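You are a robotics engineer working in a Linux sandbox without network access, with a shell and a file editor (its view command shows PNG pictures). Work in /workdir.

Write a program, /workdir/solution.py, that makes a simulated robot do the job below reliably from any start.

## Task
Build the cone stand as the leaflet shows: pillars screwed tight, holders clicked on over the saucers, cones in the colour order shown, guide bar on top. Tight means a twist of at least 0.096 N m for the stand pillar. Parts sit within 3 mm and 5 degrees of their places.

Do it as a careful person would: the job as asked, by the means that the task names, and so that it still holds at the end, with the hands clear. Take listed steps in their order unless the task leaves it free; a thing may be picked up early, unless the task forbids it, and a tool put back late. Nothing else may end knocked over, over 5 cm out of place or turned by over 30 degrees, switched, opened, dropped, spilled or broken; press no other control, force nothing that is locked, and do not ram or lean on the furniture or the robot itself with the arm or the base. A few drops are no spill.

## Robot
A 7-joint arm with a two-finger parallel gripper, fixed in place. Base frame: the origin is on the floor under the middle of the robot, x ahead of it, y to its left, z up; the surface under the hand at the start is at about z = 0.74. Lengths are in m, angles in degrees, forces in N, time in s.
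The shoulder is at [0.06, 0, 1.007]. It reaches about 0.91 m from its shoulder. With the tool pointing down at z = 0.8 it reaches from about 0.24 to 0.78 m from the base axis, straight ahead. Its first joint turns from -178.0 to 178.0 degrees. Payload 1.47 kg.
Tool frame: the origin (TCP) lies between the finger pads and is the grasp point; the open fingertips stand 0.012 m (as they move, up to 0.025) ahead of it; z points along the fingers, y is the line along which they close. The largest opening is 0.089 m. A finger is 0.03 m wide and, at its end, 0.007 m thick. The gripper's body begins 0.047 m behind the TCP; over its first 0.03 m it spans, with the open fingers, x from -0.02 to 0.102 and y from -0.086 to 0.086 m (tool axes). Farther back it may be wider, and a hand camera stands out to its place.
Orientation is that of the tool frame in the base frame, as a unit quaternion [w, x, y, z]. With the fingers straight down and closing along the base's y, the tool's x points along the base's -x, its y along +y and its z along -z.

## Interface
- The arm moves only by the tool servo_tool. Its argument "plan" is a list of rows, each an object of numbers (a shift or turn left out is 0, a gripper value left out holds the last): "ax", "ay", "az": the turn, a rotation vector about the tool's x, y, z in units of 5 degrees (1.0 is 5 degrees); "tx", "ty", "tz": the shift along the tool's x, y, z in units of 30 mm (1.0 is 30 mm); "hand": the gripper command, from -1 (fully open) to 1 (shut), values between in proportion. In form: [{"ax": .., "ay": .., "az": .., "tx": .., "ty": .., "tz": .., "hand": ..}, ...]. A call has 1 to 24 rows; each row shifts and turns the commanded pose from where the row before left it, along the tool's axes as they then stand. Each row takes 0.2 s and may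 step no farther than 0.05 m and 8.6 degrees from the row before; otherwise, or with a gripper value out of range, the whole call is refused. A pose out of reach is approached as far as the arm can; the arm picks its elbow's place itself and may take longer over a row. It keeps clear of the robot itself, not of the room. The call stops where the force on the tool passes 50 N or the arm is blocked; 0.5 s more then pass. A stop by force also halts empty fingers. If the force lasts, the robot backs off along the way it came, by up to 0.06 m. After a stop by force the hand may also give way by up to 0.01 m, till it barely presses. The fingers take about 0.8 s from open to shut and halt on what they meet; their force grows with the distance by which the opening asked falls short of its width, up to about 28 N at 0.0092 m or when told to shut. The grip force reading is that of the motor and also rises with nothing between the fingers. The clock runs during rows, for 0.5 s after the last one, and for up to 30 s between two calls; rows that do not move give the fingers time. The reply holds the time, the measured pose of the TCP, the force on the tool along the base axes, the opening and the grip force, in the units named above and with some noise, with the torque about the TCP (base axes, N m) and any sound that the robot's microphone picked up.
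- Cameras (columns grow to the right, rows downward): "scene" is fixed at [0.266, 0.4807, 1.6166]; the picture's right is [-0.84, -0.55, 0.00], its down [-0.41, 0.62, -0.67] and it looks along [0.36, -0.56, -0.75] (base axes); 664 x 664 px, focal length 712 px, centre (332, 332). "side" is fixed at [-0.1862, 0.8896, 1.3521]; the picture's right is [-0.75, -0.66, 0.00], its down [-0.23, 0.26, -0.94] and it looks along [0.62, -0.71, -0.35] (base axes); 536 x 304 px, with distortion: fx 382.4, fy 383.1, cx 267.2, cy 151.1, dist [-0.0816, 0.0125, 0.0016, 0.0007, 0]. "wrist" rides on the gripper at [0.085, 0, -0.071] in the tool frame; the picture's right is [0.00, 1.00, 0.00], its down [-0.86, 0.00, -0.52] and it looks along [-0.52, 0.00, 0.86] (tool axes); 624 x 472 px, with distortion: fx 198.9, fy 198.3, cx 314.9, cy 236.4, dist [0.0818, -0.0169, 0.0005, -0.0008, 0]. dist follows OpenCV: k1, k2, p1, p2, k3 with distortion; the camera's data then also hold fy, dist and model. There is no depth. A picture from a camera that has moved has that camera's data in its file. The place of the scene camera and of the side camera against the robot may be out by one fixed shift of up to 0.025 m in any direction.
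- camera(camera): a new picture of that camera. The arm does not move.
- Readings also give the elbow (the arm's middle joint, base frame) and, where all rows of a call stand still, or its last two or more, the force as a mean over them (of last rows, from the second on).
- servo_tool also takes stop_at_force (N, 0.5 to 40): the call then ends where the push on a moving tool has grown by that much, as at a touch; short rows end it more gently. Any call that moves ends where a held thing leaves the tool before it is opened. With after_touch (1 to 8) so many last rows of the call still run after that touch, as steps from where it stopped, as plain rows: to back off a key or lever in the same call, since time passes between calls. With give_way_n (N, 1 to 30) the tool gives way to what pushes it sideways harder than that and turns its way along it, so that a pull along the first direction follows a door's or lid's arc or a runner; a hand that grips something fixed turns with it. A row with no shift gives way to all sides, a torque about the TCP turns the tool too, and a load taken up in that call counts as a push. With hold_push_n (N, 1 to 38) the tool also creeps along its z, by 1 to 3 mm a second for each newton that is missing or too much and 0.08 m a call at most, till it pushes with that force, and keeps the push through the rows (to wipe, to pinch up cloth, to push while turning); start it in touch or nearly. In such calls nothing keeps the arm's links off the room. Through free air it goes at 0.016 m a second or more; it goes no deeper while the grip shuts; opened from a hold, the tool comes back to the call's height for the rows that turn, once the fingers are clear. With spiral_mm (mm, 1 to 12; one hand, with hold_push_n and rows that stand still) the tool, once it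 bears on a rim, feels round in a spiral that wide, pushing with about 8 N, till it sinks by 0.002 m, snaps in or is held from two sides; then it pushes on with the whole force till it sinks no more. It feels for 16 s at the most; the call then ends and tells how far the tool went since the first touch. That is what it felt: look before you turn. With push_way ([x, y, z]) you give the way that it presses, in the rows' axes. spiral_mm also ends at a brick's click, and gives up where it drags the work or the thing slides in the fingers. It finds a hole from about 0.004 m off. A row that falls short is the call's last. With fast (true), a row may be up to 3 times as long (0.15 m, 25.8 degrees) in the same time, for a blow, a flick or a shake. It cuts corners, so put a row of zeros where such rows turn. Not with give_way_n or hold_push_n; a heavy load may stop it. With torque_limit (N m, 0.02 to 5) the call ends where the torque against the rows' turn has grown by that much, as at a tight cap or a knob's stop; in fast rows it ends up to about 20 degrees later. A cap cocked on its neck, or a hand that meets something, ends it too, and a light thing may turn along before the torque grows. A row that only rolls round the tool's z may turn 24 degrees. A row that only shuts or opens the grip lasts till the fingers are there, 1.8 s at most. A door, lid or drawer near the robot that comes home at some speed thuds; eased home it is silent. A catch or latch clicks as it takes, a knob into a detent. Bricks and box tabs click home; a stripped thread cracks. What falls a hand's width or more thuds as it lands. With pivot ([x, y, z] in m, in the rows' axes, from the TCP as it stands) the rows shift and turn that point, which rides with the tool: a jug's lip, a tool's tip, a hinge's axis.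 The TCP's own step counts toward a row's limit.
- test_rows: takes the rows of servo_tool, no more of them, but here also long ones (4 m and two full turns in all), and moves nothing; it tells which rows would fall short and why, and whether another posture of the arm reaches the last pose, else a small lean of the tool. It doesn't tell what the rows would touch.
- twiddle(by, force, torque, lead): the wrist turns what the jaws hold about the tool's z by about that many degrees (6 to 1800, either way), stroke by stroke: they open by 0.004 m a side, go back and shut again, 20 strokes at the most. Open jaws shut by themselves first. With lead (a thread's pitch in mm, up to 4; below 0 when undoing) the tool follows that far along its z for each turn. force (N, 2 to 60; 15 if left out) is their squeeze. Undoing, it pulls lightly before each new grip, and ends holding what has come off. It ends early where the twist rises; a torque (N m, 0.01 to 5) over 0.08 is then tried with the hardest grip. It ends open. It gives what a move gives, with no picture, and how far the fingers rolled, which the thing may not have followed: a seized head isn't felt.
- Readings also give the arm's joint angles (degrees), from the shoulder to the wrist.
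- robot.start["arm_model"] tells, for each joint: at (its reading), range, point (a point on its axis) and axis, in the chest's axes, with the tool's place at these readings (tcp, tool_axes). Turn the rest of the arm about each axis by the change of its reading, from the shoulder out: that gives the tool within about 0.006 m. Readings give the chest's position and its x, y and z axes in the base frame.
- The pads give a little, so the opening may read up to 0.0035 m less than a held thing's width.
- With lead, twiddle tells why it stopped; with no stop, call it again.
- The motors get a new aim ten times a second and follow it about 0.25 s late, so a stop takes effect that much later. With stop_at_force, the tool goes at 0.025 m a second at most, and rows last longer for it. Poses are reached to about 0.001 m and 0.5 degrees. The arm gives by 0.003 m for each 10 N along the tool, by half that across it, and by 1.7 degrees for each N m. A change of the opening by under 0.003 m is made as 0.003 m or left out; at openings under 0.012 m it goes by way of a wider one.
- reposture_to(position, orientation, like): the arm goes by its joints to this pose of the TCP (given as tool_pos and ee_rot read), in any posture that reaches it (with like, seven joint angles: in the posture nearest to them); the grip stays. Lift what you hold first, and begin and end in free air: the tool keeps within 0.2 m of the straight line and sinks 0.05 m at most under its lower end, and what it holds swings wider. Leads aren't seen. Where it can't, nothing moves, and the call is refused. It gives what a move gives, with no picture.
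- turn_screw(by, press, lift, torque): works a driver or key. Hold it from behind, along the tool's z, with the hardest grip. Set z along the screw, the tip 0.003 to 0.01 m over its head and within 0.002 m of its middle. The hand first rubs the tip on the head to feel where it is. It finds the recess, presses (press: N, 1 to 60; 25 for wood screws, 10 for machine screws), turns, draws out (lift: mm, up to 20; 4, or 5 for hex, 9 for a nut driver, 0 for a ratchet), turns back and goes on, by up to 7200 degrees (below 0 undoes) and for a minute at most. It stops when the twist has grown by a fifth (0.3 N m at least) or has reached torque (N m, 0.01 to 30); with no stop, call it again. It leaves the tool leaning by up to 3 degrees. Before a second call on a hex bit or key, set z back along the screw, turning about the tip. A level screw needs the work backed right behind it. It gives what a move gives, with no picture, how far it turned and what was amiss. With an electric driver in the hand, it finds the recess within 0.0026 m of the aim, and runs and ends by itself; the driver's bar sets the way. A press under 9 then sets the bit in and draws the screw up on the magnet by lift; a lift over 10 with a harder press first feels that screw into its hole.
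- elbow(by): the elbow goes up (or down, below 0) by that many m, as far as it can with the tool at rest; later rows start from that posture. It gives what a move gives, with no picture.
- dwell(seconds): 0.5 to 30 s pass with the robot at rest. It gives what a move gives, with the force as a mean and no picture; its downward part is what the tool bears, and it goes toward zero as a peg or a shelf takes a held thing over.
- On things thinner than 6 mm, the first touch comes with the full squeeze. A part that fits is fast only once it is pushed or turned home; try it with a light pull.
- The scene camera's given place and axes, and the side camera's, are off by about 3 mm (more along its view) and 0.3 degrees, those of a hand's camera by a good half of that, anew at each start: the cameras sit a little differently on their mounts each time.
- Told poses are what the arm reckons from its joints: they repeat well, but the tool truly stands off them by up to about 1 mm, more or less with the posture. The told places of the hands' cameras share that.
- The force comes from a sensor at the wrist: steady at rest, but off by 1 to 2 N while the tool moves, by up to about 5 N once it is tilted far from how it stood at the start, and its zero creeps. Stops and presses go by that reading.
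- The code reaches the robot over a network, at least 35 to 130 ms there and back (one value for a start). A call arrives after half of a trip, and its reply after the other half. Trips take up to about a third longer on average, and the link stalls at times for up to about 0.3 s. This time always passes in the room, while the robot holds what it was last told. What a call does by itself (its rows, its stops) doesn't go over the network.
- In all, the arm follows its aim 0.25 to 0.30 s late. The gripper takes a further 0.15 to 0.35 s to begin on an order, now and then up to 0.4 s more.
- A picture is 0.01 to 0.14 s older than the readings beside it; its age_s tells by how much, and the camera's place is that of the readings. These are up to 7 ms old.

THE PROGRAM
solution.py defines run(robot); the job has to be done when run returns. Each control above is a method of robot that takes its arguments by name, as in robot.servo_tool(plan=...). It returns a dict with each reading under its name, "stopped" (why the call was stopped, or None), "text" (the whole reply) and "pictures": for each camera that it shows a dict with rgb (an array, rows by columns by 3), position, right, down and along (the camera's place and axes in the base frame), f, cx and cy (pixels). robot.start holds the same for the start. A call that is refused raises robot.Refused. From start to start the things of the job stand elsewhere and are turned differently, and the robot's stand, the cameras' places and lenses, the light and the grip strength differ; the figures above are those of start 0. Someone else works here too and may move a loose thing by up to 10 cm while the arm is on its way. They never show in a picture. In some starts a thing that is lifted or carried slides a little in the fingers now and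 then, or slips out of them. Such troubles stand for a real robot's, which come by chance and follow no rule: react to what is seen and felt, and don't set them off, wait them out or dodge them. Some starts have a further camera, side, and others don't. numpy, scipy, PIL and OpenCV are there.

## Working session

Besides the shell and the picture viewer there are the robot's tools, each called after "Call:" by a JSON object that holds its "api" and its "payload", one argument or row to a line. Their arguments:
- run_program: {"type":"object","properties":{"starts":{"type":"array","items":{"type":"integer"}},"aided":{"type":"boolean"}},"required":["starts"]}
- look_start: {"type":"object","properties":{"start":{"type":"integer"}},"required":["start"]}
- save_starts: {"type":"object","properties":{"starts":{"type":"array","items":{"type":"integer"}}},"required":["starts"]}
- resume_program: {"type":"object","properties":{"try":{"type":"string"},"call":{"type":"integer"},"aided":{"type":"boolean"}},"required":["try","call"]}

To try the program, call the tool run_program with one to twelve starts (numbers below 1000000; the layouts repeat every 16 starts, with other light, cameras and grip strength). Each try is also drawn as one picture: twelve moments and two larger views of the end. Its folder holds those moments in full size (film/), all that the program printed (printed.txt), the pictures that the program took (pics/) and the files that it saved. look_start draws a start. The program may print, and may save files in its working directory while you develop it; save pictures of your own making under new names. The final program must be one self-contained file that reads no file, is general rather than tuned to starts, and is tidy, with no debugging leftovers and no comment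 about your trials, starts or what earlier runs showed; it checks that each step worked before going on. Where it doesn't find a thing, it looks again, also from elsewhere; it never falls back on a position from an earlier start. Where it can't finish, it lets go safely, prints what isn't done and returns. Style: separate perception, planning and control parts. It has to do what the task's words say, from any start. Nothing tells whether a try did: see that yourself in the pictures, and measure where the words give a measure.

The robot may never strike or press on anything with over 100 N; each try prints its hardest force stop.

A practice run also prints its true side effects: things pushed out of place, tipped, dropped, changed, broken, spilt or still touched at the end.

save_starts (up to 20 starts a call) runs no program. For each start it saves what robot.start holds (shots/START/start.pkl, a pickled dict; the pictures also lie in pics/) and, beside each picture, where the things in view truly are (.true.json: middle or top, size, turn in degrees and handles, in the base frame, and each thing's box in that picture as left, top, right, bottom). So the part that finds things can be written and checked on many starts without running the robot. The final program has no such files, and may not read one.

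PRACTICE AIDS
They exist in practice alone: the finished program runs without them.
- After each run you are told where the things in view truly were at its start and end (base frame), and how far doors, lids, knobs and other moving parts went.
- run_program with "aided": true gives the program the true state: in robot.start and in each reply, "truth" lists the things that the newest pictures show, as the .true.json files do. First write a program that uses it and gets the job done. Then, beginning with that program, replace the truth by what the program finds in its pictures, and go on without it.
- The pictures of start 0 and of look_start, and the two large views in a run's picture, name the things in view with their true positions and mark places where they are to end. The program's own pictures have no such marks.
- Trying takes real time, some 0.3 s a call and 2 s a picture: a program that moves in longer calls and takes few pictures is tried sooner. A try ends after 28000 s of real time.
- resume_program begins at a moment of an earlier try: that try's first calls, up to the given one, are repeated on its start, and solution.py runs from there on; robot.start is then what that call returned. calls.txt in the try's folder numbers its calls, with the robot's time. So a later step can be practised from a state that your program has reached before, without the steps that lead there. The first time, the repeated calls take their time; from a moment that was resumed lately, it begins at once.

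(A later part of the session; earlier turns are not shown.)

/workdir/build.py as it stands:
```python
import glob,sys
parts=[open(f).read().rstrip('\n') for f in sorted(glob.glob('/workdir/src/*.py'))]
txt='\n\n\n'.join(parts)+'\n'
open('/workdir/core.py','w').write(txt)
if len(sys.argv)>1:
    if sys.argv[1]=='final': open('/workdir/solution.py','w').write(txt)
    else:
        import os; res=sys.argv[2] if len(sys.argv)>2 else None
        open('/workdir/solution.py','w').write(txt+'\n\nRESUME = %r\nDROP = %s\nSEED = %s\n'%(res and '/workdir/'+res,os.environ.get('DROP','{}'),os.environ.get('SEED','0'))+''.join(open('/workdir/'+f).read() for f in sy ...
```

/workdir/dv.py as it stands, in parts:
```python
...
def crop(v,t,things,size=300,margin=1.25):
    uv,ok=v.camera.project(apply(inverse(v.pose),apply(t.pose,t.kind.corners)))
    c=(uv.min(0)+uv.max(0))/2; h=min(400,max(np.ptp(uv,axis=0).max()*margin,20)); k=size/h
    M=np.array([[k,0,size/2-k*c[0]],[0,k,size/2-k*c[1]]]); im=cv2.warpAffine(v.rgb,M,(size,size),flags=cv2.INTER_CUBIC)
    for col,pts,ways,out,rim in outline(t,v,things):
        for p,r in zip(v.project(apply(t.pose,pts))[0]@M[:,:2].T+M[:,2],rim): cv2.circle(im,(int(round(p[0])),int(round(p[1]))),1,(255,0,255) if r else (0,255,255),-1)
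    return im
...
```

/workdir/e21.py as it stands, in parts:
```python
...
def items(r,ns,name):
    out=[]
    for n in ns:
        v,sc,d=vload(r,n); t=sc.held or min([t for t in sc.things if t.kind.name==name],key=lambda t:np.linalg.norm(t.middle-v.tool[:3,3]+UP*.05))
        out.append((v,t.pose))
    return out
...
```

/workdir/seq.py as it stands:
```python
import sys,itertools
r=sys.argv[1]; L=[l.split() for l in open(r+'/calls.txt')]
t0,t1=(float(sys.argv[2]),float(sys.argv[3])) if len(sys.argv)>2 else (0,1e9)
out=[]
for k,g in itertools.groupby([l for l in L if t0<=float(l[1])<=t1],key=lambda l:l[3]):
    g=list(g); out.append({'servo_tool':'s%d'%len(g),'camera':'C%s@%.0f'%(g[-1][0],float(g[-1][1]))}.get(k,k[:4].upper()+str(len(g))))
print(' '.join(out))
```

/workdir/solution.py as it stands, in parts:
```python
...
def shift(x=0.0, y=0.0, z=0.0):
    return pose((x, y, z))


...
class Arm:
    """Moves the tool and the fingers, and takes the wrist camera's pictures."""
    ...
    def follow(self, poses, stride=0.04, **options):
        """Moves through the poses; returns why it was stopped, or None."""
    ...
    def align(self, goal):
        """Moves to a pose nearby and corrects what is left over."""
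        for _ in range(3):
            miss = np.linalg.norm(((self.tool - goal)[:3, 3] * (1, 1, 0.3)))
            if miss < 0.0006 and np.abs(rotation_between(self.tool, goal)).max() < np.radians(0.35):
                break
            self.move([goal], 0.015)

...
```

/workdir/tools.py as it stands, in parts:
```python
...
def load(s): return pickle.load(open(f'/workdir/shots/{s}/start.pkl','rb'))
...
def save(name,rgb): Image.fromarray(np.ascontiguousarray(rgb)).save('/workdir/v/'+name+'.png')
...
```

```bash
cd /workdir && grep -n "def confirm_seated" -A 32 src/d_perception.py; cat dev.py | head -80; ls *.py | tr '\n' ' '
```

```text
892:    def confirm_seated(self, part, seat, view):
893-        """Whether a part that was let go is seen on its seat, rather than beside or over it."""
894-        seated = self.one("base").pose @ seat
895-        trial = seated, stiffness(seated, (0.0015, 0.0015, 0.0005), (0.5, 0.5, 1.0)), FINE
896-        best = best_fit(part, [trial], [view], self.things)
897-        part.match, part.slack = best.match, (0.003, 6.0)
898-        others = [other for other in self.things if other is not part]
899-        return is_shown(best, view, others) and distance(best.pose, seated) < 0.004
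900-
901-    def grasp(self, part, tool):
902-        """Notes a part as held; the pads have centred it and squared it up between them."""
903-        frame = inverse(tool) @ part.pose @ pose(part.kind.middle)
904-        way = frame[:3, 0 if part.kind.name == "bar" else 2]
905-        if abs(way[1]) < 0.7:
906-            swing = np.cross(way, unit(way * (1, 0, 1)))
907-        else:
908-            swing = np.cross(way, (0, np.sign(way[1]), 0))
909-        centred = pose(frame[:3, 3] * (1, 0, 1), cv2.Rodrigues(swing)[0] @ frame[:3, :3])
910-        self.held = part
911-        self.in_tool = self.as_grasped = centred @ pose(-part.kind.middle)
912-
913-    def release(self, tool):
914-        self.held.pose = tool @ self.in_tool
915-        self.held = None
916-
917-    def note_sag(self, tool, sag):
918-        """The held part has been felt to hang that much lower than was thought."""
919-        self.in_tool = inverse(tool) @ shift(z=-sag) @ tool @ self.in_tool
920-
921-    def track_held(self, view, pillar_trials=pillar_slips):
922-        """Checks the held part's pose in the tool: it can slide and swing between the pads."""
923-        held, tool = self.held, view.tool
924-        frame, pads = tool @ self.in_tool, tool @ shift(z=fingertip_reach(view.opening) - 0.008)
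# ---------------- development logging (not part of the final program) ----------------
import pickle as _pk, time as _time, traceback as _tb, os as _os
_JL = open('joints.txt', 'w', buffering=1); _LOG = open('log.txt', 'w', buffering=1); _ST = dict(n=0, truth=[], calls=0, clock=0, t0=_time.time())
_TR = []
def L(*a): print('%4d %6.1f' % (_ST['calls'], _ST['clock']), *a, file=_LOG)
def wrap(angle): return (angle + 180.0) % 360.0 - 180.0
_NM = {'leaflet': 'leaflet', 'pillar board': 'pillar parts', 'cone board': 'cone parts', 'base': 'stand base', 'pillar': 'stand pillar', 'bar': 'bar', 'saucer': 'saucer', 'holder': 'holder'}
def _err(t):
    c = [x for x in _ST['truth'] if _NM.get(t.kind.name, 'overlocker') in x['name']]
    if not c: return '%s m%.2f at %s tilt %.0f' % (t.kind.name, t.match, t.middle.round(3), t.tilt)
    b = min(c, key=lambda x: np.linalg.norm(x['centre'] - t.middle))
    y = ' yaw %.1f' % (wrap(2 * (bearing(t.pose[:, 0]) - b['yaw'])) / 2) if t.kind.name in ('base', 'bar') else ''
    return '%s m%.2f err %s tilt %.0f/%s%s' % (t.kind.name, t.match, ((t.middle - b['centre']) * 1000).round(1), t.tilt, b['tilt'], y)
class _Robot:
    def __init__(s, r): s.r = r; s.start = r.start; s.Refused = r.Refused
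    def __getattr__(s, name):
        def call(**k):
            if _ST['calls'] > 1600 or _time.time() - _ST['t0'] > 5000: raise RuntimeError('watchdog')
            o = _drop(s, name, k) or getattr(s.r, name)(**k); _JL.write('%d %s %s %s\n' % (_ST['calls'] + 1, name, o.get('tool_pos'), o.get('joint angles'))); _ST['calls'] += 1; _ST['clock'] = o.get('clock', _ST['clock'])
            if name == 'camera':
                _ST['truth'] = o.get('truth', []); _TR.append(_ST['truth']); _ST['pic'] = o['pictures']['wrist']
            else:
                extra = [l for l in o['text'].split('\n') if not l.startswith(('clock', 'tool_pos', 'ee_rot', 'force', 'mean', 'wrist', 'width', 'grasp', 'joint', 'elbow', 'chest', 'truth', 'stops so far'))]
                if extra or name != 'servo_tool' or set(k) - {'plan'} or 'hand' in k['plan'][0]:
                    L('    ', name, {a: b for a, b in k.items() if a not in ('plan', 'push_way', 'position', 'orientation', 'like')}, o.get('tool_pos'), 'F', o.get('force'), 'w', o.get('width'), 'J2 %.0f J3 %.0f J7 %.0f' % (o['joint angles'][1], o['joint angles'][2], o['joint angles'][6]), re.sub(r'stops so far: \d+, the hardest at \d+ N', '', ' | '.join(extra)).replace('the force on the tool changed by as much as was asked; the commanded pose now lies on the row\'s line, as far along as the tool got','TOUCH')[:330])
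            return o
        return call
_DROPPED = collections.Counter(); _RNG = []
def _drop(s, name, k):
    B = _ST.get('B')
    if not _RNG: _RNG.append(np.random.default_rng(int(s.start['pictures']['wrist']['rgb'].sum()) + SEED))
    if not (B and B.scene.held and _ST.get('fuse') and name == 'servo_tool' and 'tx' in k['plan'][0]): return None
    n = _ST['fuse'] - 1; _ST['fuse'] = max(_ST['fuse'] - len(k['plan']), 0)
    if _ST['fuse']: return None
    fam = family(B.scene.held.kind); _DROPPED[fam] += 1; rows = [dict(r) for r in k['plan'][:n + 3]]
    rows[n]['hand'] = float(np.clip(1 - 2 * (B.arm.opening + 0.012) / OPEN, -1, 1))
    s.r.servo_tool(**dict(k, plan=rows)); o = s.r.servo_tool(plan=[{'hand': 1.0}]); _ST['calls'] += 1
    L('DROPPED', B.scene.held.kind.name, o['tool_pos'])
    return dict(o, stopped='test drop')
def _arm_fuse(s, r, part, tool):
    p, most = DROP.get(family(part.kind), (0, 0)); _ST['fuse'] = 0
    if _DROPPED[family(part.kind)] < most and _RNG[0].random() < p: _ST['fuse'] = int(_RNG[0].integers(2, 36 if DROP.get('stop') else 46))
def _wrap(cls, name, before=None, after=None):
    f = getattr(cls, name)
    def g(s, *a, **k):
        if before: before(s, *a)
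        r = f(s, *a, **k)
        if after: after(s, r, *a)
        return r
    setattr(cls, name, g)
def _state(sc): return dict(things=[(t.kind.name, t.pose, t.slack, t.seat, t is sc.held) for t in sc.things], in_tool=sc.in_tool)
def _looked(s, v):
    B = _ST['B']; _ST['n'] += 1
    _pk.dump(dict(pic=_ST['pic'], tcp=s.tool[:3, 3], tool=s.tool, opening=s.opening, truth=_ST['truth'], error=s.camera.error, mount=s.camera.mount, table=s.camera.table_colour, **_state(B.scene)), open('v%03d.pkl' % _ST['n'], 'wb'))
    _pk.dump(dict(error=s.camera.error, mount=s.camera.mount, table=s.camera.table_colour, colours=B.colours, bare=B.scene.bare_table, cloth=np.float32(B.scene.cloth_height), **_state(B.scene)), open('s%04d.pkl' % _ST['calls'], 'wb')) if False else None
_wrap(Arm, 'view', after=_looked); _wrap(Scene, 'grasp', after=_arm_fuse)
_wrap(Scene, 'track_base', after=lambda s, r, v: L('  v%d track' % _ST['n'], r, _err(s.one('base'))))
_wrap(Scene, 'refine', after=lambda s, r, t, v: L('  v%d refine' % _ST['n'], r, _err(t)))
_wrap(Scene, 'confirm_seated', after=lambda s, r, t, *a: L('  v%d seated' % _ST['n'], r, _err(t)))
def _pre(s, v, *a): _ST['pre'] = _err(Thing(s.held.kind, v.tool @ s.in_tool))
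_wrap(Scene, 'track_held', before=_pre, after=lambda s, r, v, *a: L('  v%d held' % _ST['n'], 's%.2f' % s.held.support, _err(s.held), '<-', _ST['pre'].split('err')[-1]))
def _stock(s, r, v, *a):
    L('STOCK v%d-%d missing' % (_ST['n'] - len(v) + 1, _ST['n']), s.missing(), 'base %.2f' % s.one('base').match if s.one('base') else '')
    T = {(x['name'], *np.round(np.array(x['centre']) / .01)): x for tr in _TR[-len(v):] for x in tr}; keep = _ST['truth']; _ST['truth'] = list(T.values())
    for t in s.things:
        if t.kind.loose and t.seat is None and t is not s.held and (a and any(h.kind is t.kind for h in a[0]) or t.match < 0.2): L('     ', _err(t), t.middle.round(3))
    for x in T.values():
        if any(n in x['name'] for n in ('saucer', 'cone holder', 'overlocker cone', 'stand pillar', 'guide bar')) and not s.held and min(np.linalg.norm(t.middle - x['centre']) for t in s.things if t.kind.loose) > .006: L('      MISSED', x['name'], x['centre'], x['tilt'])
    _ST['truth'] = keep
_wrap(Scene, 'take_stock', after=_stock)
def _side(s, r, t, v):
    if t.kind.name == 'saucer': L('  ends', r, np.round(wall_contrast(t, v[-1]) or -1, 2))
    if t.kind.name == 'pillar' and t.attitude == 'lying': L('  ends', r, '%.2f' % pin_lead(t, v, [o for o in s.things if o is not t]))
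_wrap(Scene, 'tell_ends', after=_side)
def _mv(s, m, *a): L('PICK', m.part.kind.name, m.part.middle.round(3), 'rest' if m.goals else 'mount', 'cost %.1f lean %.0f w %.3f' % (m.cost, angle_between(m.pick[:3, 2], -UP), m.grip.width))
_wrap(Builder, 'pick', before=_mv); _wrap(Arm, 'shove', before=lambda s, w: L('DRAG', s.tool[:3, 3].round(3), w.round(3)))
_wrap(Arm, 'lower', after=lambda s, r, g, *a: L('   lowered, left %.1f mm, xy off %s' % (r * 1000, ((s.tool - g)[:2, 3] * 1000).round(1))))
def _ckpt(s, *a):
    if DROP.get('stop') == a[0][0][0]: raise RuntimeError('stopped as asked at ' + DROP['stop'])
    sc = s.scene; c = s.arm.camera
build.py core.py dev.py dev_pil.py dev_probe.py dv.py e1.py e10.py e11.py e12.py e12b.py e13.py e14.py e15.py e16.py e17.py e18.py e19.py e2.py e20.py e21.py e22.py e23.py e24.py e25.py e26.py e27.py e28.py e29.py e3.py e30.py e31.py e32.py e33.py e34.py e35.py e36.py e37.py e38.py e39.py e4.py e40.py e41.py e42.py e43.py e44.py e45.py e46.py e47.py e48.py e49.py e5.py e50.py e51.py e52.py e53.py e54.py e55.py e56.py e57.py e58.py e59.py e6.py e60.py e61.py e62.py e63.py e64.py e65.py e66.py e67.py e68.py e7.py e8.py e9.py ends.py final_v1.py final_v2.py lib0.py p1.py p2.py p3.py seq.py solution.py tools.py 
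```

```bash
cd /workdir && cat > e69.py <<'EOF'
import glob,pickle,numpy as np,collections
out=collections.defaultdict(list)
for r in sorted(glob.glob('runs/0[3-5]*')):
    f=sorted(glob.glob(r+'/v[0-9][0-9][0-9].pkl'))
    if not f: continue
    T={}
    for g in f[-2:]:
        for x in pickle.load(open(g,'rb'))['truth']: T[(x['name'],*np.round(np.array(x['centre'])[:2]/.02))]=x
    B=[x for x in T.values() if 'stand base' in x['name']]
    if not B: continue
    b=B[-1]; a=np.radians(b['yaw']); R=np.array([[np.cos(a),-np.sin(a)],[np.sin(a),np.cos(a)]])
    for x in T.values():
        for n,z in (('overlocker',.81),('saucer',.762),('cone holder',.785),('guide bar',.925)):
            if n in x['name'] and abs(x['centre'][2]-z)<.003:
                l=R.T@(np.array(x['centre'][:2])-b['centre'][:2])
                d=min(np.hypot(l[0]-s,l[1]-.005) for s in (-.075,0,.075))
                if d<.008: out[n].append((round(d*1000,2),x['tilt'],r[5:]))
print(b, x)
for n,v in out.items():
    v.sort(reverse=True); print(n,len(v),'median',np.median([d[0] for d in v]),v[:10], 'max tilt',max(d[1] for d in v))
EOF
timeout 500 python e69.py
```

```text
{'name': 'cone stand base', 'centre': [0.588, 0.008, 0.774], 'size': [0.3, 0.11, 0.068], 'yaw': -110.0, 'tilt': 0, 'foot_top_z': [0.74, 0.808]} {'name': 'cone stand leaflet', 'centre': [0.868, -0.002, 0.873], 'size': [0.42, 0.193, 0.265], 'yaw': -90.0, 'tilt': 0, 'foot_top_z': [0.74, 1.005]}
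saucer 84 median 0.835 [(np.float64(1.96), 0, '039_start53'), (np.float64(1.65), 0, '044_start83'), (np.float64(1.63), 0, '040_start76'), (np.float64(1.56), 0, '039_start53'), (np.float64(1.55), 0, '044_start80'), (np.float64(1.51), 0, '038_start47'), (np.float64(1.45), 0, '039_start50'), (np.float64(1.42), 0, '039_start54'), (np.float64(1.39), 0, '049_start100'), (np.float64(1.33), 0, '049_start102')] max tilt 0
overlocker 66 median 0.98 [(np.float64(2.35), 0, '049_start100'), (np.float64(2.27), 0, '038_start39'), (np.float64(2.05), 0, '038_start43'), (np.float64(2.03), 0, '039_start50'), (np.float64(1.94), 0, '044_start83'), (np.float64(1.9), 0, '044_start78'), (np.float64(1.83), 0, '038_start47'), (np.float64(1.77), 0, '040_start73'), (np.float64(1.67), 0, '038_start43'), (np.float64(1.61), 0, '044_start82')] max tilt 0
cone holder 68 median 0.51 [(np.float64(1.51), 0, '039_start53'), (np.float64(1.25), 0, '038_start43'), (np.float64(0.89), 0, '040_start73'), (np.float64(0.89), 0, '038_start41'), (np.float64(0.87), 0, '044_start83'), (np.float64(0.87), 0, '038_start39'), (np.float64(0.84), 0, '044_start79'), (np.float64(0.84), 0, '038_start47'), (np.float64(0.81), 0, '040_start76'), (np.float64(0.79), 0, '040_start77')] max tilt 0
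guide bar 21 median 0.82 [(np.float64(1.65), 0, '044_start83'), (np.float64(1.32), 0, '038_start43'), (np.float64(1.25), 0, '044_start80'), (np.float64(1.18), 0, '044_start82'), (np.float64(1.18), 0, '039_start58'), (np.float64(1.16), 0, '039_start53'), (np.float64(1.07), 0, '044_start78'), (np.float64(1.05), 0, '049_start100'), (np.float64(0.91), 0, '044_start81'), (np.float64(0.83), 0, '039_start56')] max tilt 180
```

```bash
cd /workdir && cat >> e69.py <<'EOF'
print([d for d in out['guide bar'] if d[1]>5])
EOF
timeout 500 python e69.py | tail -1; python seq.py runs/057_start118 780 1000; grep -n '"bar"' src/*.py
```

```text
[(np.float64(0.56), 180, '031_start14'), (np.float64(0.51), 180, '040_start77'), (np.float64(0.12), 180, '040_start76')]
s2 C318@781 s14 C333@815 s2 C336@823 s1 C338@824 s3 C342@833 s1 C344@838 s4 C349@844 s6 C356@854 s2 C359@861 s1 C361@863 s4 C366@872 s2 C369@878 s1 C371@881 s3 C375@889 s2 C378@896 s1 C380@898 s4 C385@908 s2 C388@915 s1 C390@917 s6 C397@930 s1 C399@932 s3 C403@940 s1 C405@945 s4 C410@950 s4 C415@959 s2 C418@964 s1 C420@966 s6 C427@977 s1 C429@981 s1 C431@984 s3 C435@990 s1
src/b_kit.py:79:        Kind("bar", 1, [Solid(block(0.28, 0.02, 0, 0.008), "black")],
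src/d_perception.py:904:        way = frame[:3, 0 if part.kind.name == "bar" else 2]
src/e_planning.py:15:                "bar": BASE_TOP + PILLAR_SHOULDER}
src/e_planning.py:17:                 "bar": BASE_TOP + PILLAR_LENGTH}
src/e_planning.py:115:    if thing.kind.name == "bar":
src/e_planning.py:304:        spins = (0, 180) if part.kind.name == "bar" else range(0, 360, 15)
src/e_planning.py:388:        if part.kind.name == "bar":
src/g_job.py:401:                 [("bar", SPINDLES[1])]]
```

```bash
cd /workdir && for r in 040_start76 040_start77 031_start14; do echo == $r; W=170 ./lg.sh runs/$r | grep -i -E "bar" | grep -v held | head -14; done; sed -n 105,135p src/e_planning.py; sed -n 292,420p src/e_planning.py
```

```text
== 040_start76
 518 1116.4 PICK bar [ 0.616 -0.304 0.761] mount cost 0.1 lean 0 w 0.020
 521 1123.1 v116 refine bar m0.29 err [-0.2 1.2 0.1] tilt 0/0 yaw 0.1
 523 1125.0 v117 refine bar m0.26 err [-0.7 1.3 -0.1] tilt 0/0 yaw 0.1
 527 1131.1 DROPPED bar [0.6159, -0.3037, 0.8192]
 542 1159.5 bar m0.49 err [-0.7 1. 0.3] tilt 0/0 yaw -0.3 [ 0.616 -0.304 0.761]
 542 1159.5 PICK bar [ 0.616 -0.304 0.761] mount cost 0.1 lean 0 w 0.020
 545 1173.6 v124 refine bar m0.29 err [-0.6 1.3 0.2] tilt 0/0 yaw -0.1
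 547 1175.5 v125 refine bar m0.24 err [-0.8 1.1 0.1] tilt 0/0 yaw -0.2
 555 1186.0 DROPPED bar [0.5784, 0.0775, 0.9898]
 572 1222.9 bar m0.48 err [-0.8 1.4 0.1] tilt 90/90 yaw 0.2 [ 0.574 -0.058 0.75 ]
 585 1257.0 bar m0.45 err [-0.9 1.2 0.2] tilt 90/90 yaw 0.1 [ 0.574 -0.058 0.75 ]
 588 1292.1 v139 refine bar m0.13 err [-1. 1.4 0.2] tilt 90/90 yaw 0.1
 604 1321.9 bar m0.45 at [ 0.58 -0.043 0.744] tilt 0 [ 0.58 -0.043 0.744]
 604 1321.9 PICK bar [ 0.58 -0.043 0.744] mount cost 0.6 lean 0 w 0.020
== 040_start77
 574 1262.0 PICK bar [ 0.616 -0.454 0.761] mount cost 0.5 lean 7 w 0.020
 579 1273.6 v156 refine bar m0.32 err [-0.6 0.4 -0.2] tilt 0/0 yaw 0.1
 581 1275.4 v157 refine bar m0.28 err [-0.3 0.3 0.2] tilt 0/0 yaw 0.0
 587 1284.2 DROPPED bar [0.6264, -0.3546, 0.8592]
 602 1310.4 bar m0.60 err [-0.7 0.3 0.1] tilt 0/180 yaw 0.1 [ 0.62 -0.424 0.753]
 602 1310.4 PICK bar [ 0.62 -0.424 0.753] mount cost 0.6 lean 0 w 0.020
 605 1324.5 v165 refine bar m0.32 err [-0.3 0.2 0.1] tilt 0/180 yaw 0.2
 607 1326.5 v166 refine bar m0.27 err [-0.4 0.3 0.1] tilt 0/180 yaw 0.2
 614 1336.0 DROPPED bar [0.6285, -0.3029, 0.8723]
 629 1362.6 bar m0.52 err [-0.9 0.7 0. ] tilt 0/180 yaw 0.1 [ 0.627 -0.349 0.753]
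 629 1362.6 PICK bar [ 0.627 -0.349 0.753] mount cost 0.6 lean 0 w 0.020
 632 1375.6 v174 refine bar m0.33 err [-0.7 0.5 0. ] tilt 0/180 yaw 0.1
 634 1377.4 v175 refine False bar m0.33 err [ 0.3 -4.5 0. ] tilt 0/180 yaw 0.1
 634 1377.4 TROUBLE the bar is not where it was
== 031_start14
 714 1481.5 bar m0.50 err [-0.2 -0.3 0.4] tilt 53/126 yaw 0.1 [ 0.491 -0.027 0.75 ]
 718 1503.9 v7 refine bar m0.26 err [-0.3 -0. 0.3] tilt 53/126 yaw 0.2
 736 1534.7 bar m0.39 err [-0.7 -0.4 0.3] tilt 90/90 yaw 0.1 [ 0.464 -0.03 0.75 ]
 739 1553.7 v14 refine bar m0.21 err [-1. -0.4 0.3] tilt 90/90 yaw 0.1
 756 1582.7 bar m0.36 err [-0.7 -0.3 -0. ] tilt 0/180 yaw 0.4 [ 0.479 -0.029 0.744]
 761 1605.5 v21 refine bar m0.36 err [-0.4 -0.4 -0. ] tilt 0/180 yaw 0.4
 778 1635.9 bar m0.30 err [-0.6 -0.1 0. ] tilt 0/180 yaw -0.1 [ 0.445 -0.032 0.744]
 778 1635.9 PICK bar [ 0.445 -0.032 0.744] mount cost 1.2 lean 0 w 0.020
 782 1652.4 v28 refine bar m0.34 err [-0.8 0.4 0. ] tilt 0/180 yaw -0.1
 784 1654.2 v29 refine bar m0.36 err [-0.7 0.3 0.1] tilt 0/180 yaw -0.1
 803 1689.1 bar m0.33 err [-0.8 0.2 0. ] tilt 0/180 yaw -0.5 [ 0.38 -0.028 0.744]
 803 1689.1 PICK bar [ 0.38 -0.028 0.744] mount cost 0.7 lean 0 w 0.020
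 807 1704.3 v37 refine bar m0.35 err [-0.6 0.8 0.1] tilt 0/180 yaw -0.4
 809 1706.2 v38 refine bar m0.32 err [-0.5 0.6 0.1] tilt 0/180 yaw -0.4
                for lean in both_ways(42, 50, 60, 75, 89, 105, 120, 130, 140)
                for height in (0.045, 0.065, 0.085, 0.105, 0.125) for bite in (0.004, 0.007)]
    return [Grip(across(0.008, lean, 0, depth, 0.02) @ shift(offset), 0.02,
                 80 * (0.011 - depth) + abs(lean) / 20 + 25 * abs(offset), abs(offset) < 0.07)
            for lean in leans + both_ways(30, 40) for depth in (0.006, 0.008, 0.011)
            for offset in both_ways(0, 0.02, 0.04, 0.06, 0.09, 0.12, 0.135)]


def spins_of(thing):
    """The turns about its own axis that leave a part as it is, for the fingers."""
    if thing.kind.name == "bar":
        return 0, 180
    return range(0, 360, 60 if thing.kind.name == "pillar" and thing.attitude == "upright" else 15)


def squared_up(thing):
    """The thing's pose; for a round one, spun so that its y axis is level."""
    if not thing.kind.round:
        return thing.pose
    lean, tilt = (thing.pose[:3, 2], thing.tilt) if thing.tilt > 1 else (thing.middle - SHOULDER, 0)
    return pose(thing.pose[:3, 3]) @ turn("z", bearing(lean)) @ turn("y", tilt)


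def spun_like(part, frame):
    """The part's pose, spun about its own axis to come nearest to the given frame."""
    if part.kind.round:
        swing = np.cross(frame[:3, 2], part.pose[:3, 2])
        return pose(part.pose[:3, 3], cv2.Rodrigues(swing)[0] @ frame[:3, :3])
    return min((part.pose @ turn("z", spin) for spin in spins_of(part)),
               key=lambda spun: np.linalg.norm(rotation_between(frame, spun)))

        """Where the held part is to end, as it now sits in the fingers; None if there is no room."""
        goals, extras = move.goals or self.seat_goals(move.part, move.seat)
        for drop in (0.0, 0.003, 0.007) if goals else ():  # it may be let go a little early
            cost, goal = self.best_goal(move.part, move.grip, self.scene.in_tool, shift(z=drop) @ goals,
                                        extras, near)
            if np.isfinite(cost):
                return shift(z=-drop) @ goal
        return None

    def seat_goals(self, part, seat):
        """Poses on the seat; a saucer may also be let go at a slant, and falls flat by itself."""
        seated = self.scene.one("base").pose @ seat
        spins = (0, 180) if part.kind.name == "bar" else range(0, 360, 15)
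        ways = list(itertools.product(spins, both_ways(0, 7, 14) if part.kind.name == "saucer" else [0]))
        goals = [seated @ shift(z=0.0005 * abs(slant)) @ turn("z", spin) @ turn("y", slant)
                 for spin, slant in ways]
        return goals, np.array([abs(slant) / 4 for _, slant in ways])

    def room_round(self, spots, part):
        """How far it is from each spot on the table to anything but bare table and that part."""
        bare = ndimage.binary_closing(self.scene.bare_table, iterations=2)
        cells = (spots[:, 1::-1] - (GRID_Y[0], GRID_X[0])) / CELL
        room = sample(np.float32(ndimage.distance_transform_edt(np.pad(bare, 1)) * CELL), cells + 1)
        columns = spots[:, None] * (1, 1, 0) + np.outer(TABLE + np.array([0.004, 0.015, 0.05]), UP)
        return np.min([room] + [thing.gap(columns).min(axis=1) for thing in self.scene.things
                                if thing is not part], axis=0)

    def free_spots(self, part, count=3):
        """Places on the bare table with room all round, not far from the part."""
        places = list(itertools.product(np.arange(0.3, 0.62, 0.04), range(-70, 71, 7)))
        spots = np.array([around_shoulder(*place, TABLE)[:3, 3] for place in places])
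        room = self.room_round(spots, part)
        costs = (8 * np.maximum(0.11 - room, 0) + 0.8 * np.linalg.norm(spots - part.middle, axis=1)
                 + 2 * np.abs(np.array(places)[:, 0] - 0.42))
        chosen = []
        for k in np.argsort(costs):
            apart = all(np.linalg.norm(spots[k] - other) > 0.1 for _, other in chosen)
            if len(chosen) < count and apart and room[k] > min(part.kind.radius, 0.06) + 0.012:
                chosen.append((costs[k], spots[k]))
        return chosen

    def with_room(self, part, entries):
        """Of entries of (pose, cost), those in which the whole part is over bare table, as two lists."""
        edges = part.kind.solids[0].edge_points
        spots = np.array([apply(goal, edges[::1 + len(edges) // 100]) for goal, _ in entries])
        room = self.room_round(spots.reshape(-1, 3), part).reshape(len(entries), -1) if entries else []
        entries = [entry for entry, gaps in zip(entries, room) if gaps.min() > 0.008]
        return [goal for goal, _ in entries], np.array([cost for _, cost in entries])

    def standing_goals(self, part):
        entries = [(pose(spot) @ turn("z", spin), cost)
                   for cost, spot in self.free_spots(part) for spin in range(0, 360, 30)]
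        return self.with_room(part, entries)

    def tilted_goals(self, part, tolls):
        """Poses on the free table; tolls gives the tilts that will do, each with its cost."""
        entries = [(on_table(part.kind, spot, heading, tilt) @ turn("z", spin), cost + toll)
                   for cost, spot in self.free_spots(part) for heading in range(0, 360, 30)
                   for tilt, toll in tolls.items() for spin in (0, 180)]
        return self.with_room(part, entries)

    def tipped_goals(self, part):
        """Poses on its edge from which a flat part falls onto its foot when it is let go."""
        return self.tilted_goals(part, {tilt: tilt / 40 for tilt in (20, 40, 55, 68, 72, 76)})

    def flat_goals(self, part):
        """Poses with the same side up as now."""
        tilt = min(part.kind.level_tilts, key=lambda tilt: abs(tilt - part.tilt))
        return self.tilted_goals(part, {tilt: 0.0})

    def any_goals(self, part):
        """Poses at any tilt, best those in which the part rests; a pillar is safest lying."""
        rests = part.kind.level_tilts[part.kind.name == "pillar":]
        return self.tilted_goals(part, {tilt: min(abs(tilt - rest) for rest in rests) / 20
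                                        for tilt in (*rests, 20, 40, 60, 75, 105, 130, 160)})

    def lying_goals(self, part):
        """Poses on the side from which the part can be stood up next."""
        grips = [grip for grip in grips_for(family(part.kind), "lying") if grip.stands]
        entries = []
        for (cost, spot), heading in itertools.product(self.free_spots(part, 2), range(0, 360, 45)):
            frame = on_table(part.kind, spot, heading, part.kind.level_tilts[1])
            tools = [frame @ turn("z", spin) @ inverse(grip.in_tool)
                     for grip in grips[::5] for spin in (0, 180)]
            cost += self.costs(tools, grips[0].width, grips[0].width + 0.02, part).min()
            entries += [(frame @ turn("z", spin), cost) for spin in range(0, 360, 45)]
        return self.with_room(part, entries)

    def ways_on(self, part):
        """What may be done with a part next, as (toll, which grips suit, its resting goals)."""
        def any_grip(_):
            return True

        idle = 3.5 if part.attitude == "upright" else 0.0  # it gains little by being put down again
        mount = (0.0, lambda grip: grip.mounts, None)
        stand = (idle + 1.5, lambda grip: grip.stands, self.standing_goals)
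        if part.kind.name == "bar":
            return [mount, (3.5, any_grip, self.flat_goals)]
        if part.kind.name == "saucer":
            return [mount, stand, (idle + 2.0, any_grip, self.tipped_goals),
                    (7.0, any_grip, self.flat_goals)]
        return [mount, stand] + [(3.7, any_grip, self.lying_goals)] * (part.attitude != "upright")

    def goals_after_failure(self, move):
        """Where a held part is to go now. After two failures it is put down, to be taken anew."""
        part = move.part
        if move.failures < 2:
            return move.resting_goals and move.resting_goals(part)
        if move.failures > 2:
            return self.any_goals(part)
        if part.kind.name == "pillar" and move.grip.stands:
            return self.standing_goals(part)
        return [move.origin @ turn("z", spin) for spin in (0, 180)], 0.0

    def is_blocked(self, seat, part):
        """Whether another loose part lies where a part would be on a seat."""
        seated = Thing(part.kind, self.scene.one("base").pose @ seat)
        others = [thing for thing in self.scene.things
                  if thing.kind.loose and thing.seat is None and thing is not part]
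        return bool((separations(seated, others) < 0.002).any())

    def plan(self, part, seats):
        """The next move that brings a part towards the first clear one of some seats, or None."""
        seat = min(seats, key=lambda seat: self.is_blocked(seat, part))
        picks = self.picks(part, grips_for(family(part.kind), part.attitude))
        ranked = sorted(picks, key=lambda grip: picks[grip][0] + grip.cost)
        best, blocked = None, self.is_blocked(seat, part)
        for toll, suits, resting_goals in self.ways_on(part):
            goals = None
```

```bash
cd /workdir && ls runs/057_start118/pics | tail -5 && python - <<'EOF'
from PIL import Image
import glob
a=Image.open(sorted(glob.glob('runs/057_start118/film/*.png'))[-1]).convert('RGB').crop((190,50,460,320)).resize((540,540),Image.LANCZOS)
b=Image.open(sorted(glob.glob('runs/040_start76/film/*.png'))[-1]).convert('RGB').crop((190,50,460,320)).resize((540,540),Image.LANCZOS)
o=Image.new('RGB',(1080,540)); o.paste(a,(0,0)); o.paste(b,(540,0)); o.save('v/barflip.png')
EOF
```

```text
467_wrist.png
469_wrist.json
469_wrist.png
473_wrist.json
473_wrist.png
```

View /workdir/v/barflip.png

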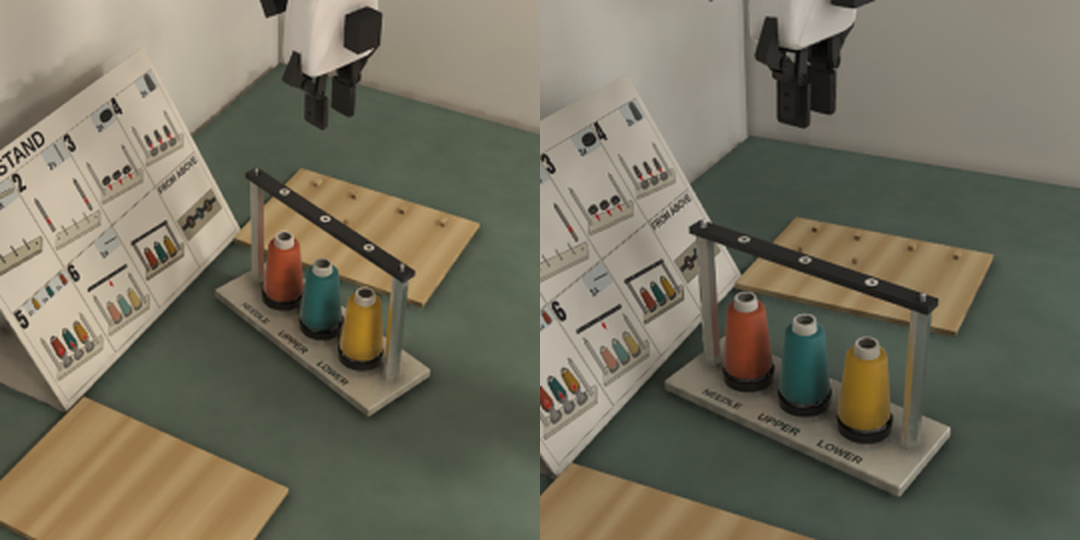

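```bash
cd /workdir && cp solution.py final_v3.py && sed -n 405,415p runs/057_start118/calls.txt && cat > probe_play.py <<'EOF'

def run(robot):
    arm = Arm(robot)
    print('start', arm.tool[:3, 3].round(4), arm.opening, robot.start['force'])
    home = shift(z=0.001) @ arm.tool
    arm.follow([home], 0.002)
    for way in ((1, 0), (-1, 0), (0, 1), (0, -1)):
        arm.align(home)
        f0 = np.array(robot.dwell(seconds=0.6)['force'])
        line = []
        for k in range(1, 11):
            arm.follow([shift(way[0] * k * 0.0006, way[1] * k * 0.0006) @ home], 0.002)
            r = robot.dwell(seconds=0.5); f = np.array(r['force']) - f0
            d = (np.array(r['tool_pos']) - home[:3, 3])[:2] @ way * 1000
            line.append('%.1f:%.1f' % (d, -(f[:2] @ way)))
            if abs(f[:2] @ way) > 1.2: break
        t = robot.camera(camera='scene')['truth']
        print(way, ' '.join(line), [(x['name'][-6:], x['centre'], x['tilt']) for x in t if 'base' in x['name'] or ('overl' in x['name'] and np.linalg.norm(np.array(x['centre'][:2]) - home[:2, 3]) < 0.03)])
EOF
cat final_v3.py probe_play.py > solution.py
```

```text
405 944.7 s camera
406 947.4 s servo_tool
407 948.2 s servo_tool
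408 949.0 s servo_tool
409 949.9 s servo_tool
410 950.0 s camera
411 951.1 s servo_tool
412 956.0 s servo_tool
413 957.2 s servo_tool
414 959.0 s servo_tool
415 959.0 s camera
```

Call:
{"api": "resume_program", "payload": {
  "try": "057_start118",
  "call": 412,
  "aided": true
}}

```text
start 118: the program crashed; ended at 956 s after 0 calls; force stops 0; side effects: stand teal is still touched; picture: runs/058_start118/film.png
truly, at the start (base frame, m): cone stand base middle [0.568, 0.001, 0.774], turned 161.0 degrees; cone saucer middle [0.521, 0.269, 0.755], turned 107.0 degrees; overlocker cone middle [0.76, 0.417, 0.799], turned 159.0 degrees; cone saucer middle [0.617, 0.3, 0.755], turned 90.0 degrees; overlocker cone middle [0.389, 0.374, 0.763], turned -91.0 degrees; cone saucer middle [0.712, 0.3, 0.755], turned 90.0 degrees; overlocker cone middle [0.587, 0.433, 0.799], turned 72.0 degrees; thread guide bar middle [0.624, -0.298, 0.761], turned 1.0 degrees; stand pillar middle [0.643, -0.228, 0.839], turned 91.0 degrees; stand pillar middle [0.723, -0.227, 0.839], turned 91.0 degrees; cone holder middle [0.563, -0.237, 0.764], turned -124.0 degrees; cone holder middle [0.588, -0.168, 0.764], turned 3.0 degrees; cone holder middle [0.688, -0.174, 0.764], turned 90.0 degrees; pillar parts board middle [0.623, -0.223, 0.749], turned -89.0 degrees
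truly, at the end (base frame, m): cone stand base middle [0.568, 0.001, 0.774], turned 161.0 degrees; cone saucer middle [0.566, -0.004, 0.762], turned 73.0 degrees; overlocker cone middle [0.636, -0.028, 0.81], turned 124.0 degrees; cone saucer middle [0.638, -0.029, 0.762], turned 13.0 degrees; overlocker cone middle [0.567, -0.003, 0.81], turned 18.0 degrees; cone saucer middle [0.496, 0.022, 0.762], turned -164.0 degrees; overlocker cone middle [0.495, 0.021, 0.81], turned 163.0 degrees; thread guide bar middle [0.624, -0.298, 0.761], turned 1.0 degrees; stand pillar middle [0.687, -0.046, 0.846], turned 93.0 degrees; stand pillar middle [0.446, 0.039, 0.846], turned 104.0 degrees; cone holder middle [0.637, -0.029, 0.785], turned 124.0 degrees; cone holder middle [0.566, -0.004, 0.785], turned -73.0 degrees; cone holder middle [0.496, 0.021, 0.785], turned 78.0 degrees; pillar parts board middle [0.623, -0.223, 0.749], turned -89.0 degrees; cone stand leaflet middle [0.866, 0.07, 0.873], turned -89.0 degrees; cone parts board middle [0.617, 0.35, 0.744], turned -90.0 degrees
Traceback (most recent call last):
  File "solution.py", line 2606, in run
    arm = Arm(robot)
  File "solution.py", line 1998, in __init__
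    self.camera = Camera(robot.start["pictures"]["wrist"], self.tool)
                         ~~~~~~~~~~~~~~~~~~~~~~~^^^^^^^^^
KeyError: 'wrist'
```

```bash
cd /workdir && sed -i 's/^    arm = Arm(robot)$/    arm = Arm.__new__(Arm); arm.robot = robot; arm.note(robot.start)/' probe_play.py && cat final_v3.py probe_play.py > solution.py
```

```text
(no output)
```

Call:
{"api": "resume_program", "payload": {
  "try": "057_start118",
  "call": 412,
  "aided": true
}}

```text
start 118: the program ran to its end; ended at 998 s after 48 calls; force stops 0; side effects: stand teal is still touched; picture: runs/059_start118/film.png
truly, at the start (base frame, m): cone stand base middle [0.568, 0.001, 0.774], turned 161.0 degrees; cone saucer middle [0.521, 0.269, 0.755], turned 107.0 degrees; overlocker cone middle [0.76, 0.417, 0.799], turned 159.0 degrees; cone saucer middle [0.617, 0.3, 0.755], turned 90.0 degrees; overlocker cone middle [0.389, 0.374, 0.763], turned -91.0 degrees; cone saucer middle [0.712, 0.3, 0.755], turned 90.0 degrees; overlocker cone middle [0.587, 0.433, 0.799], turned 72.0 degrees; thread guide bar middle [0.624, -0.298, 0.761], turned 1.0 degrees; stand pillar middle [0.643, -0.228, 0.839], turned 91.0 degrees; stand pillar middle [0.723, -0.227, 0.839], turned 91.0 degrees; cone holder middle [0.563, -0.237, 0.764], turned -124.0 degrees; cone holder middle [0.588, -0.168, 0.764], turned 3.0 degrees; cone holder middle [0.688, -0.174, 0.764], turned 90.0 degrees; pillar parts board middle [0.623, -0.223, 0.749], turned -89.0 degrees
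truly, at the end (base frame, m): cone stand base middle [0.568, 0.001, 0.774], turned 161.0 degrees; cone saucer middle [0.566, -0.004, 0.762], turned 73.0 degrees; overlocker cone middle [0.636, -0.028, 0.81], turned 124.0 degrees; cone saucer middle [0.638, -0.029, 0.762], turned 13.0 degrees; overlocker cone middle [0.567, -0.006, 0.811], turned 18.0 degrees; cone saucer middle [0.496, 0.022, 0.762], turned -164.0 degrees; overlocker cone middle [0.495, 0.021, 0.81], turned 163.0 degrees; thread guide bar middle [0.624, -0.298, 0.761], turned 1.0 degrees; stand pillar middle [0.687, -0.046, 0.846], turned 93.0 degrees; stand pillar middle [0.446, 0.039, 0.846], turned 104.0 degrees; cone holder middle [0.566, -0.004, 0.785], turned -73.0 degrees; pillar parts board middle [0.623, -0.223, 0.749], turned -89.0 degrees; cone stand leaflet middle [0.866, 0.07, 0.873], turned -89.0 degrees; cone parts board middle [0.617, 0.35, 0.744], turned -90.0 degrees
start [ 0.5681 -0.0038  0.8446] 0.0445 [-0.3, 0.4, 0.3]
(1, 0) 0.8:-0.1 0.7:-0.1 1.5:1.9 [('d base', [0.568, 0.001, 0.774], 0), ('r cone', [0.568, -0.003, 0.811], 1)]
(-1, 0) 0.9:0.2 1.6:0.1 1.6:0.2 2.3:1.1 2.8:2.9 [('d base', [0.568, 0.001, 0.774], 0), ('r cone', [0.565, -0.004, 0.811], 1)]
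(0, 1) 0.7:-0.0 1.0:0.2 1.4:2.6 [('d base', [0.568, 0.001, 0.774], 0), ('r cone', [0.567, -0.002, 0.812], 1)]
(0, -1) 0.5:-0.2 1.2:-0.1 1.4:-0.2 1.9:2.5 [('d base', [0.568, 0.001, 0.774], 0), ('r cone', [0.567, -0.006, 0.811], 1)]
```

```bash
cd /workdir && python build.py final && cmp solution.py final_v3.py && for s in 120 122 123; do echo "== $s"; python seq.py runs/057_start$s 60 620 | cut -c1-1700; done
```

```text
== 120
s2 C23@65 s1 C25@67 s6 C32@77 s1 C34@82 s1 C36@85 s6 C43@94 s5 C49@101 s1 C51@103 s5 C57@111 s6 C64@118 s3 TWID2 s1 C71@232 s2 C74@238 s1 C76@240 s5 C82@249 s1 C84@253 s4 C89@258 s3 C93@264 s6 C100@272 s2 TWID2 s1 C106@385 s2 C109@398 s1 C111@400 s6 C118@411 s2 C121@418 s3 C125@422 s3 C129@430 s2 C132@441 s1 C134@443 s3 C138@452 s1 C140@455 s1 C142@458 s3 C146@467 s2 C149@473 s1 C151@475 s6 C158@486 s1 C160@490 s1 C162@492 s3 C166@501 s2 C169@509 s1 C171@511 s4 C176@520 s1 C178@523 s1 C180@526 s4 C185@534 s1 C187@537 s1 C189@539 s1 C191@542 s1 C193@546 s1 C195@550 s3 C199@573 s1 C201@574 s4 C206@584 s2 C209@591 s2 C212@595 s5 REPO1 s2 C221@613 s1 C223@615 s1
== 122
s1 REPO1 s2 C24@74 s1 C26@76 s6 C33@87 s1 C35@92 s2 C38@95 s3 C42@101 s3 TWID2 s1 C49@213 s2 C52@219 s1 C54@221 s6 C61@232 s1 C63@236 s4 C68@242 s8 C77@252 s8 C86@264 s1 C88@267 s1 C90@271 s1 C92@274 s1 C94@278 s1 C96@282 s3 C100@298 s4 TWID2 s1 C108@413 s2 C111@424 s1 C113@426 s5 C119@436 s1 C121@440 s4 C126@445 s6 C133@456 s2 C136@465 s1 C138@467 s6 C145@478 s1 C147@482 s1 C149@484 s3 C153@493 s2 C156@500 s1 C158@502 s3 C162@511 s1 C164@514 s1 C166@517 s1 C168@520 s1 C170@524 s1 C172@528 s3 C176@548 s1 C178@550 s6 C185@561 s1 C187@565 s1 C189@568 s3 C193@577 s3 C197@586 s1 C199@588 s3 C203@597 s2 C206@604 s4 C211@609 s4
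== 123
s2 C22@66 s1 C24@68 s5 C30@79 s2 C33@85 s1 C35@88 s4 C40@95 s5 C46@101 s3 C50@105 s3 C54@109 s5 C60@114 s4 C65@119 s5 C71@125 s5 C77@130 s5 C83@136 s3 C87@140 s3 C91@144 s3 C95@147 s3 C99@151 s3 C103@155 s3 C107@159 s4 C112@164 s3 C116@168 s3 C120@172 s3 C124@175 s6 C131@184 s4 C136@190 s7 C144@201 s3 C148@204 s5 C154@210 s5 C160@216 s5 C166@221 s5 C172@227 s4 C177@232 s3 C181@236 s3 C185@239 s3 C189@243 s3 C193@247 s3 C197@251 s5 C203@256 s3 C207@260 s4 C212@265 s3 C216@269 s5 C222@274 s3 C226@278 s5 C232@284 s4 C237@293 s1 C239@296 s4 C244@305 s1 C246@308 s1 C248@311 s1 C250@314 s1 C252@318 s1 C254@322 s1 REPO1 s2 C259@361 s1 C261@363 s4 C266@372 s1 C268@375 s3 C272@380 s3 C276@386 s5 TWID2 s1 C285@502 s3 C289@510 s1 C291@511 s4 C296@520 s1 C298@525 s6 C305@537 s1 C307@540 s1 C309@542 s1 C311@546 s1 C313@550 s1 C315@554 s3 C319@570 s2
```

```bash
cd /workdir && cat > pics.py <<'EOF'
"""python pics.py run call call ... [crop x0 y0 x1 y1]: montage of the wrist pictures of those camera calls"""
import sys,glob
from PIL import Image,ImageDraw
r=sys.argv[1]; a=sys.argv[2:]; crop=None
if 'crop' in a: k=a.index('crop'); crop=tuple(map(int,a[k+1:])); a=a[:k]
cams=[int(l.split()[0]) for l in open(r+'/calls.txt') if l.split()[3]=='camera']
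P=[p for p in sorted(glob.glob(r+'/pics/*_wrist.png'),key=lambda p:int(p.split('/')[-1].split('_')[0]))]
P=P[len(P)-len(cams):]
W,H=400,302
if crop: H=int(W*(crop[3]-crop[1])/(crop[2]-crop[0]))
out=Image.new('RGB',(W*min(3,len(a)),H*((len(a)+2)//3)))
for i,c in enumerate(a):
    im=Image.open(P[cams.index(int(c))]).convert('RGB')
    if crop: im=im.crop(crop)
    im=im.resize((W,H),Image.LANCZOS); ImageDraw.Draw(im).text((4,4),c,fill=(255,255,0)); out.paste(im,(W*(i%3),H*(i//3)))
out.save('v/pics.png'); print(len(cams),len(glob.glob(r+'/pics/*_wrist.png')))
EOF
python pics.py runs/057_start123 30 33 35 40 124 136 crop 200 150 440 400
```

```text
211 212
```

View /workdir/v/pics.png

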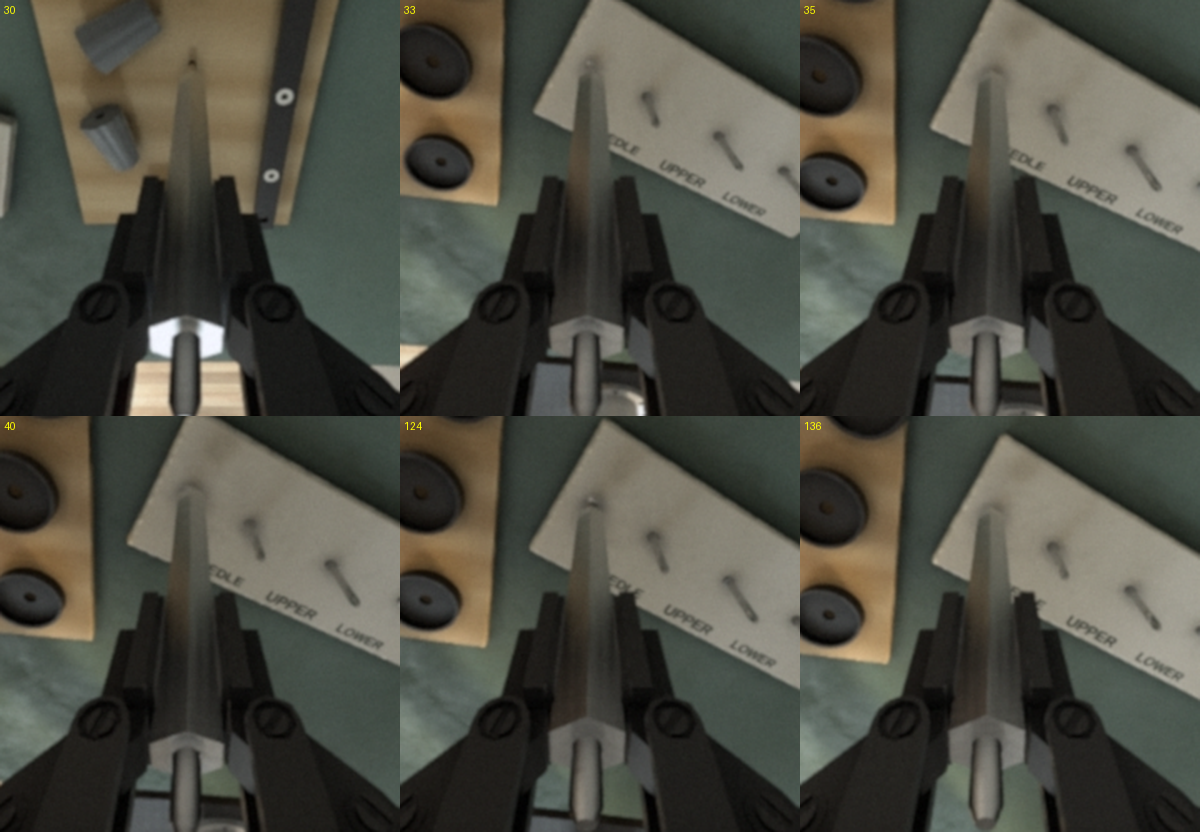

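```bash
cd /workdir && DROP="{'stop':'saucer'}" python build.py dev.py && echo ok
```

```text
ok
```

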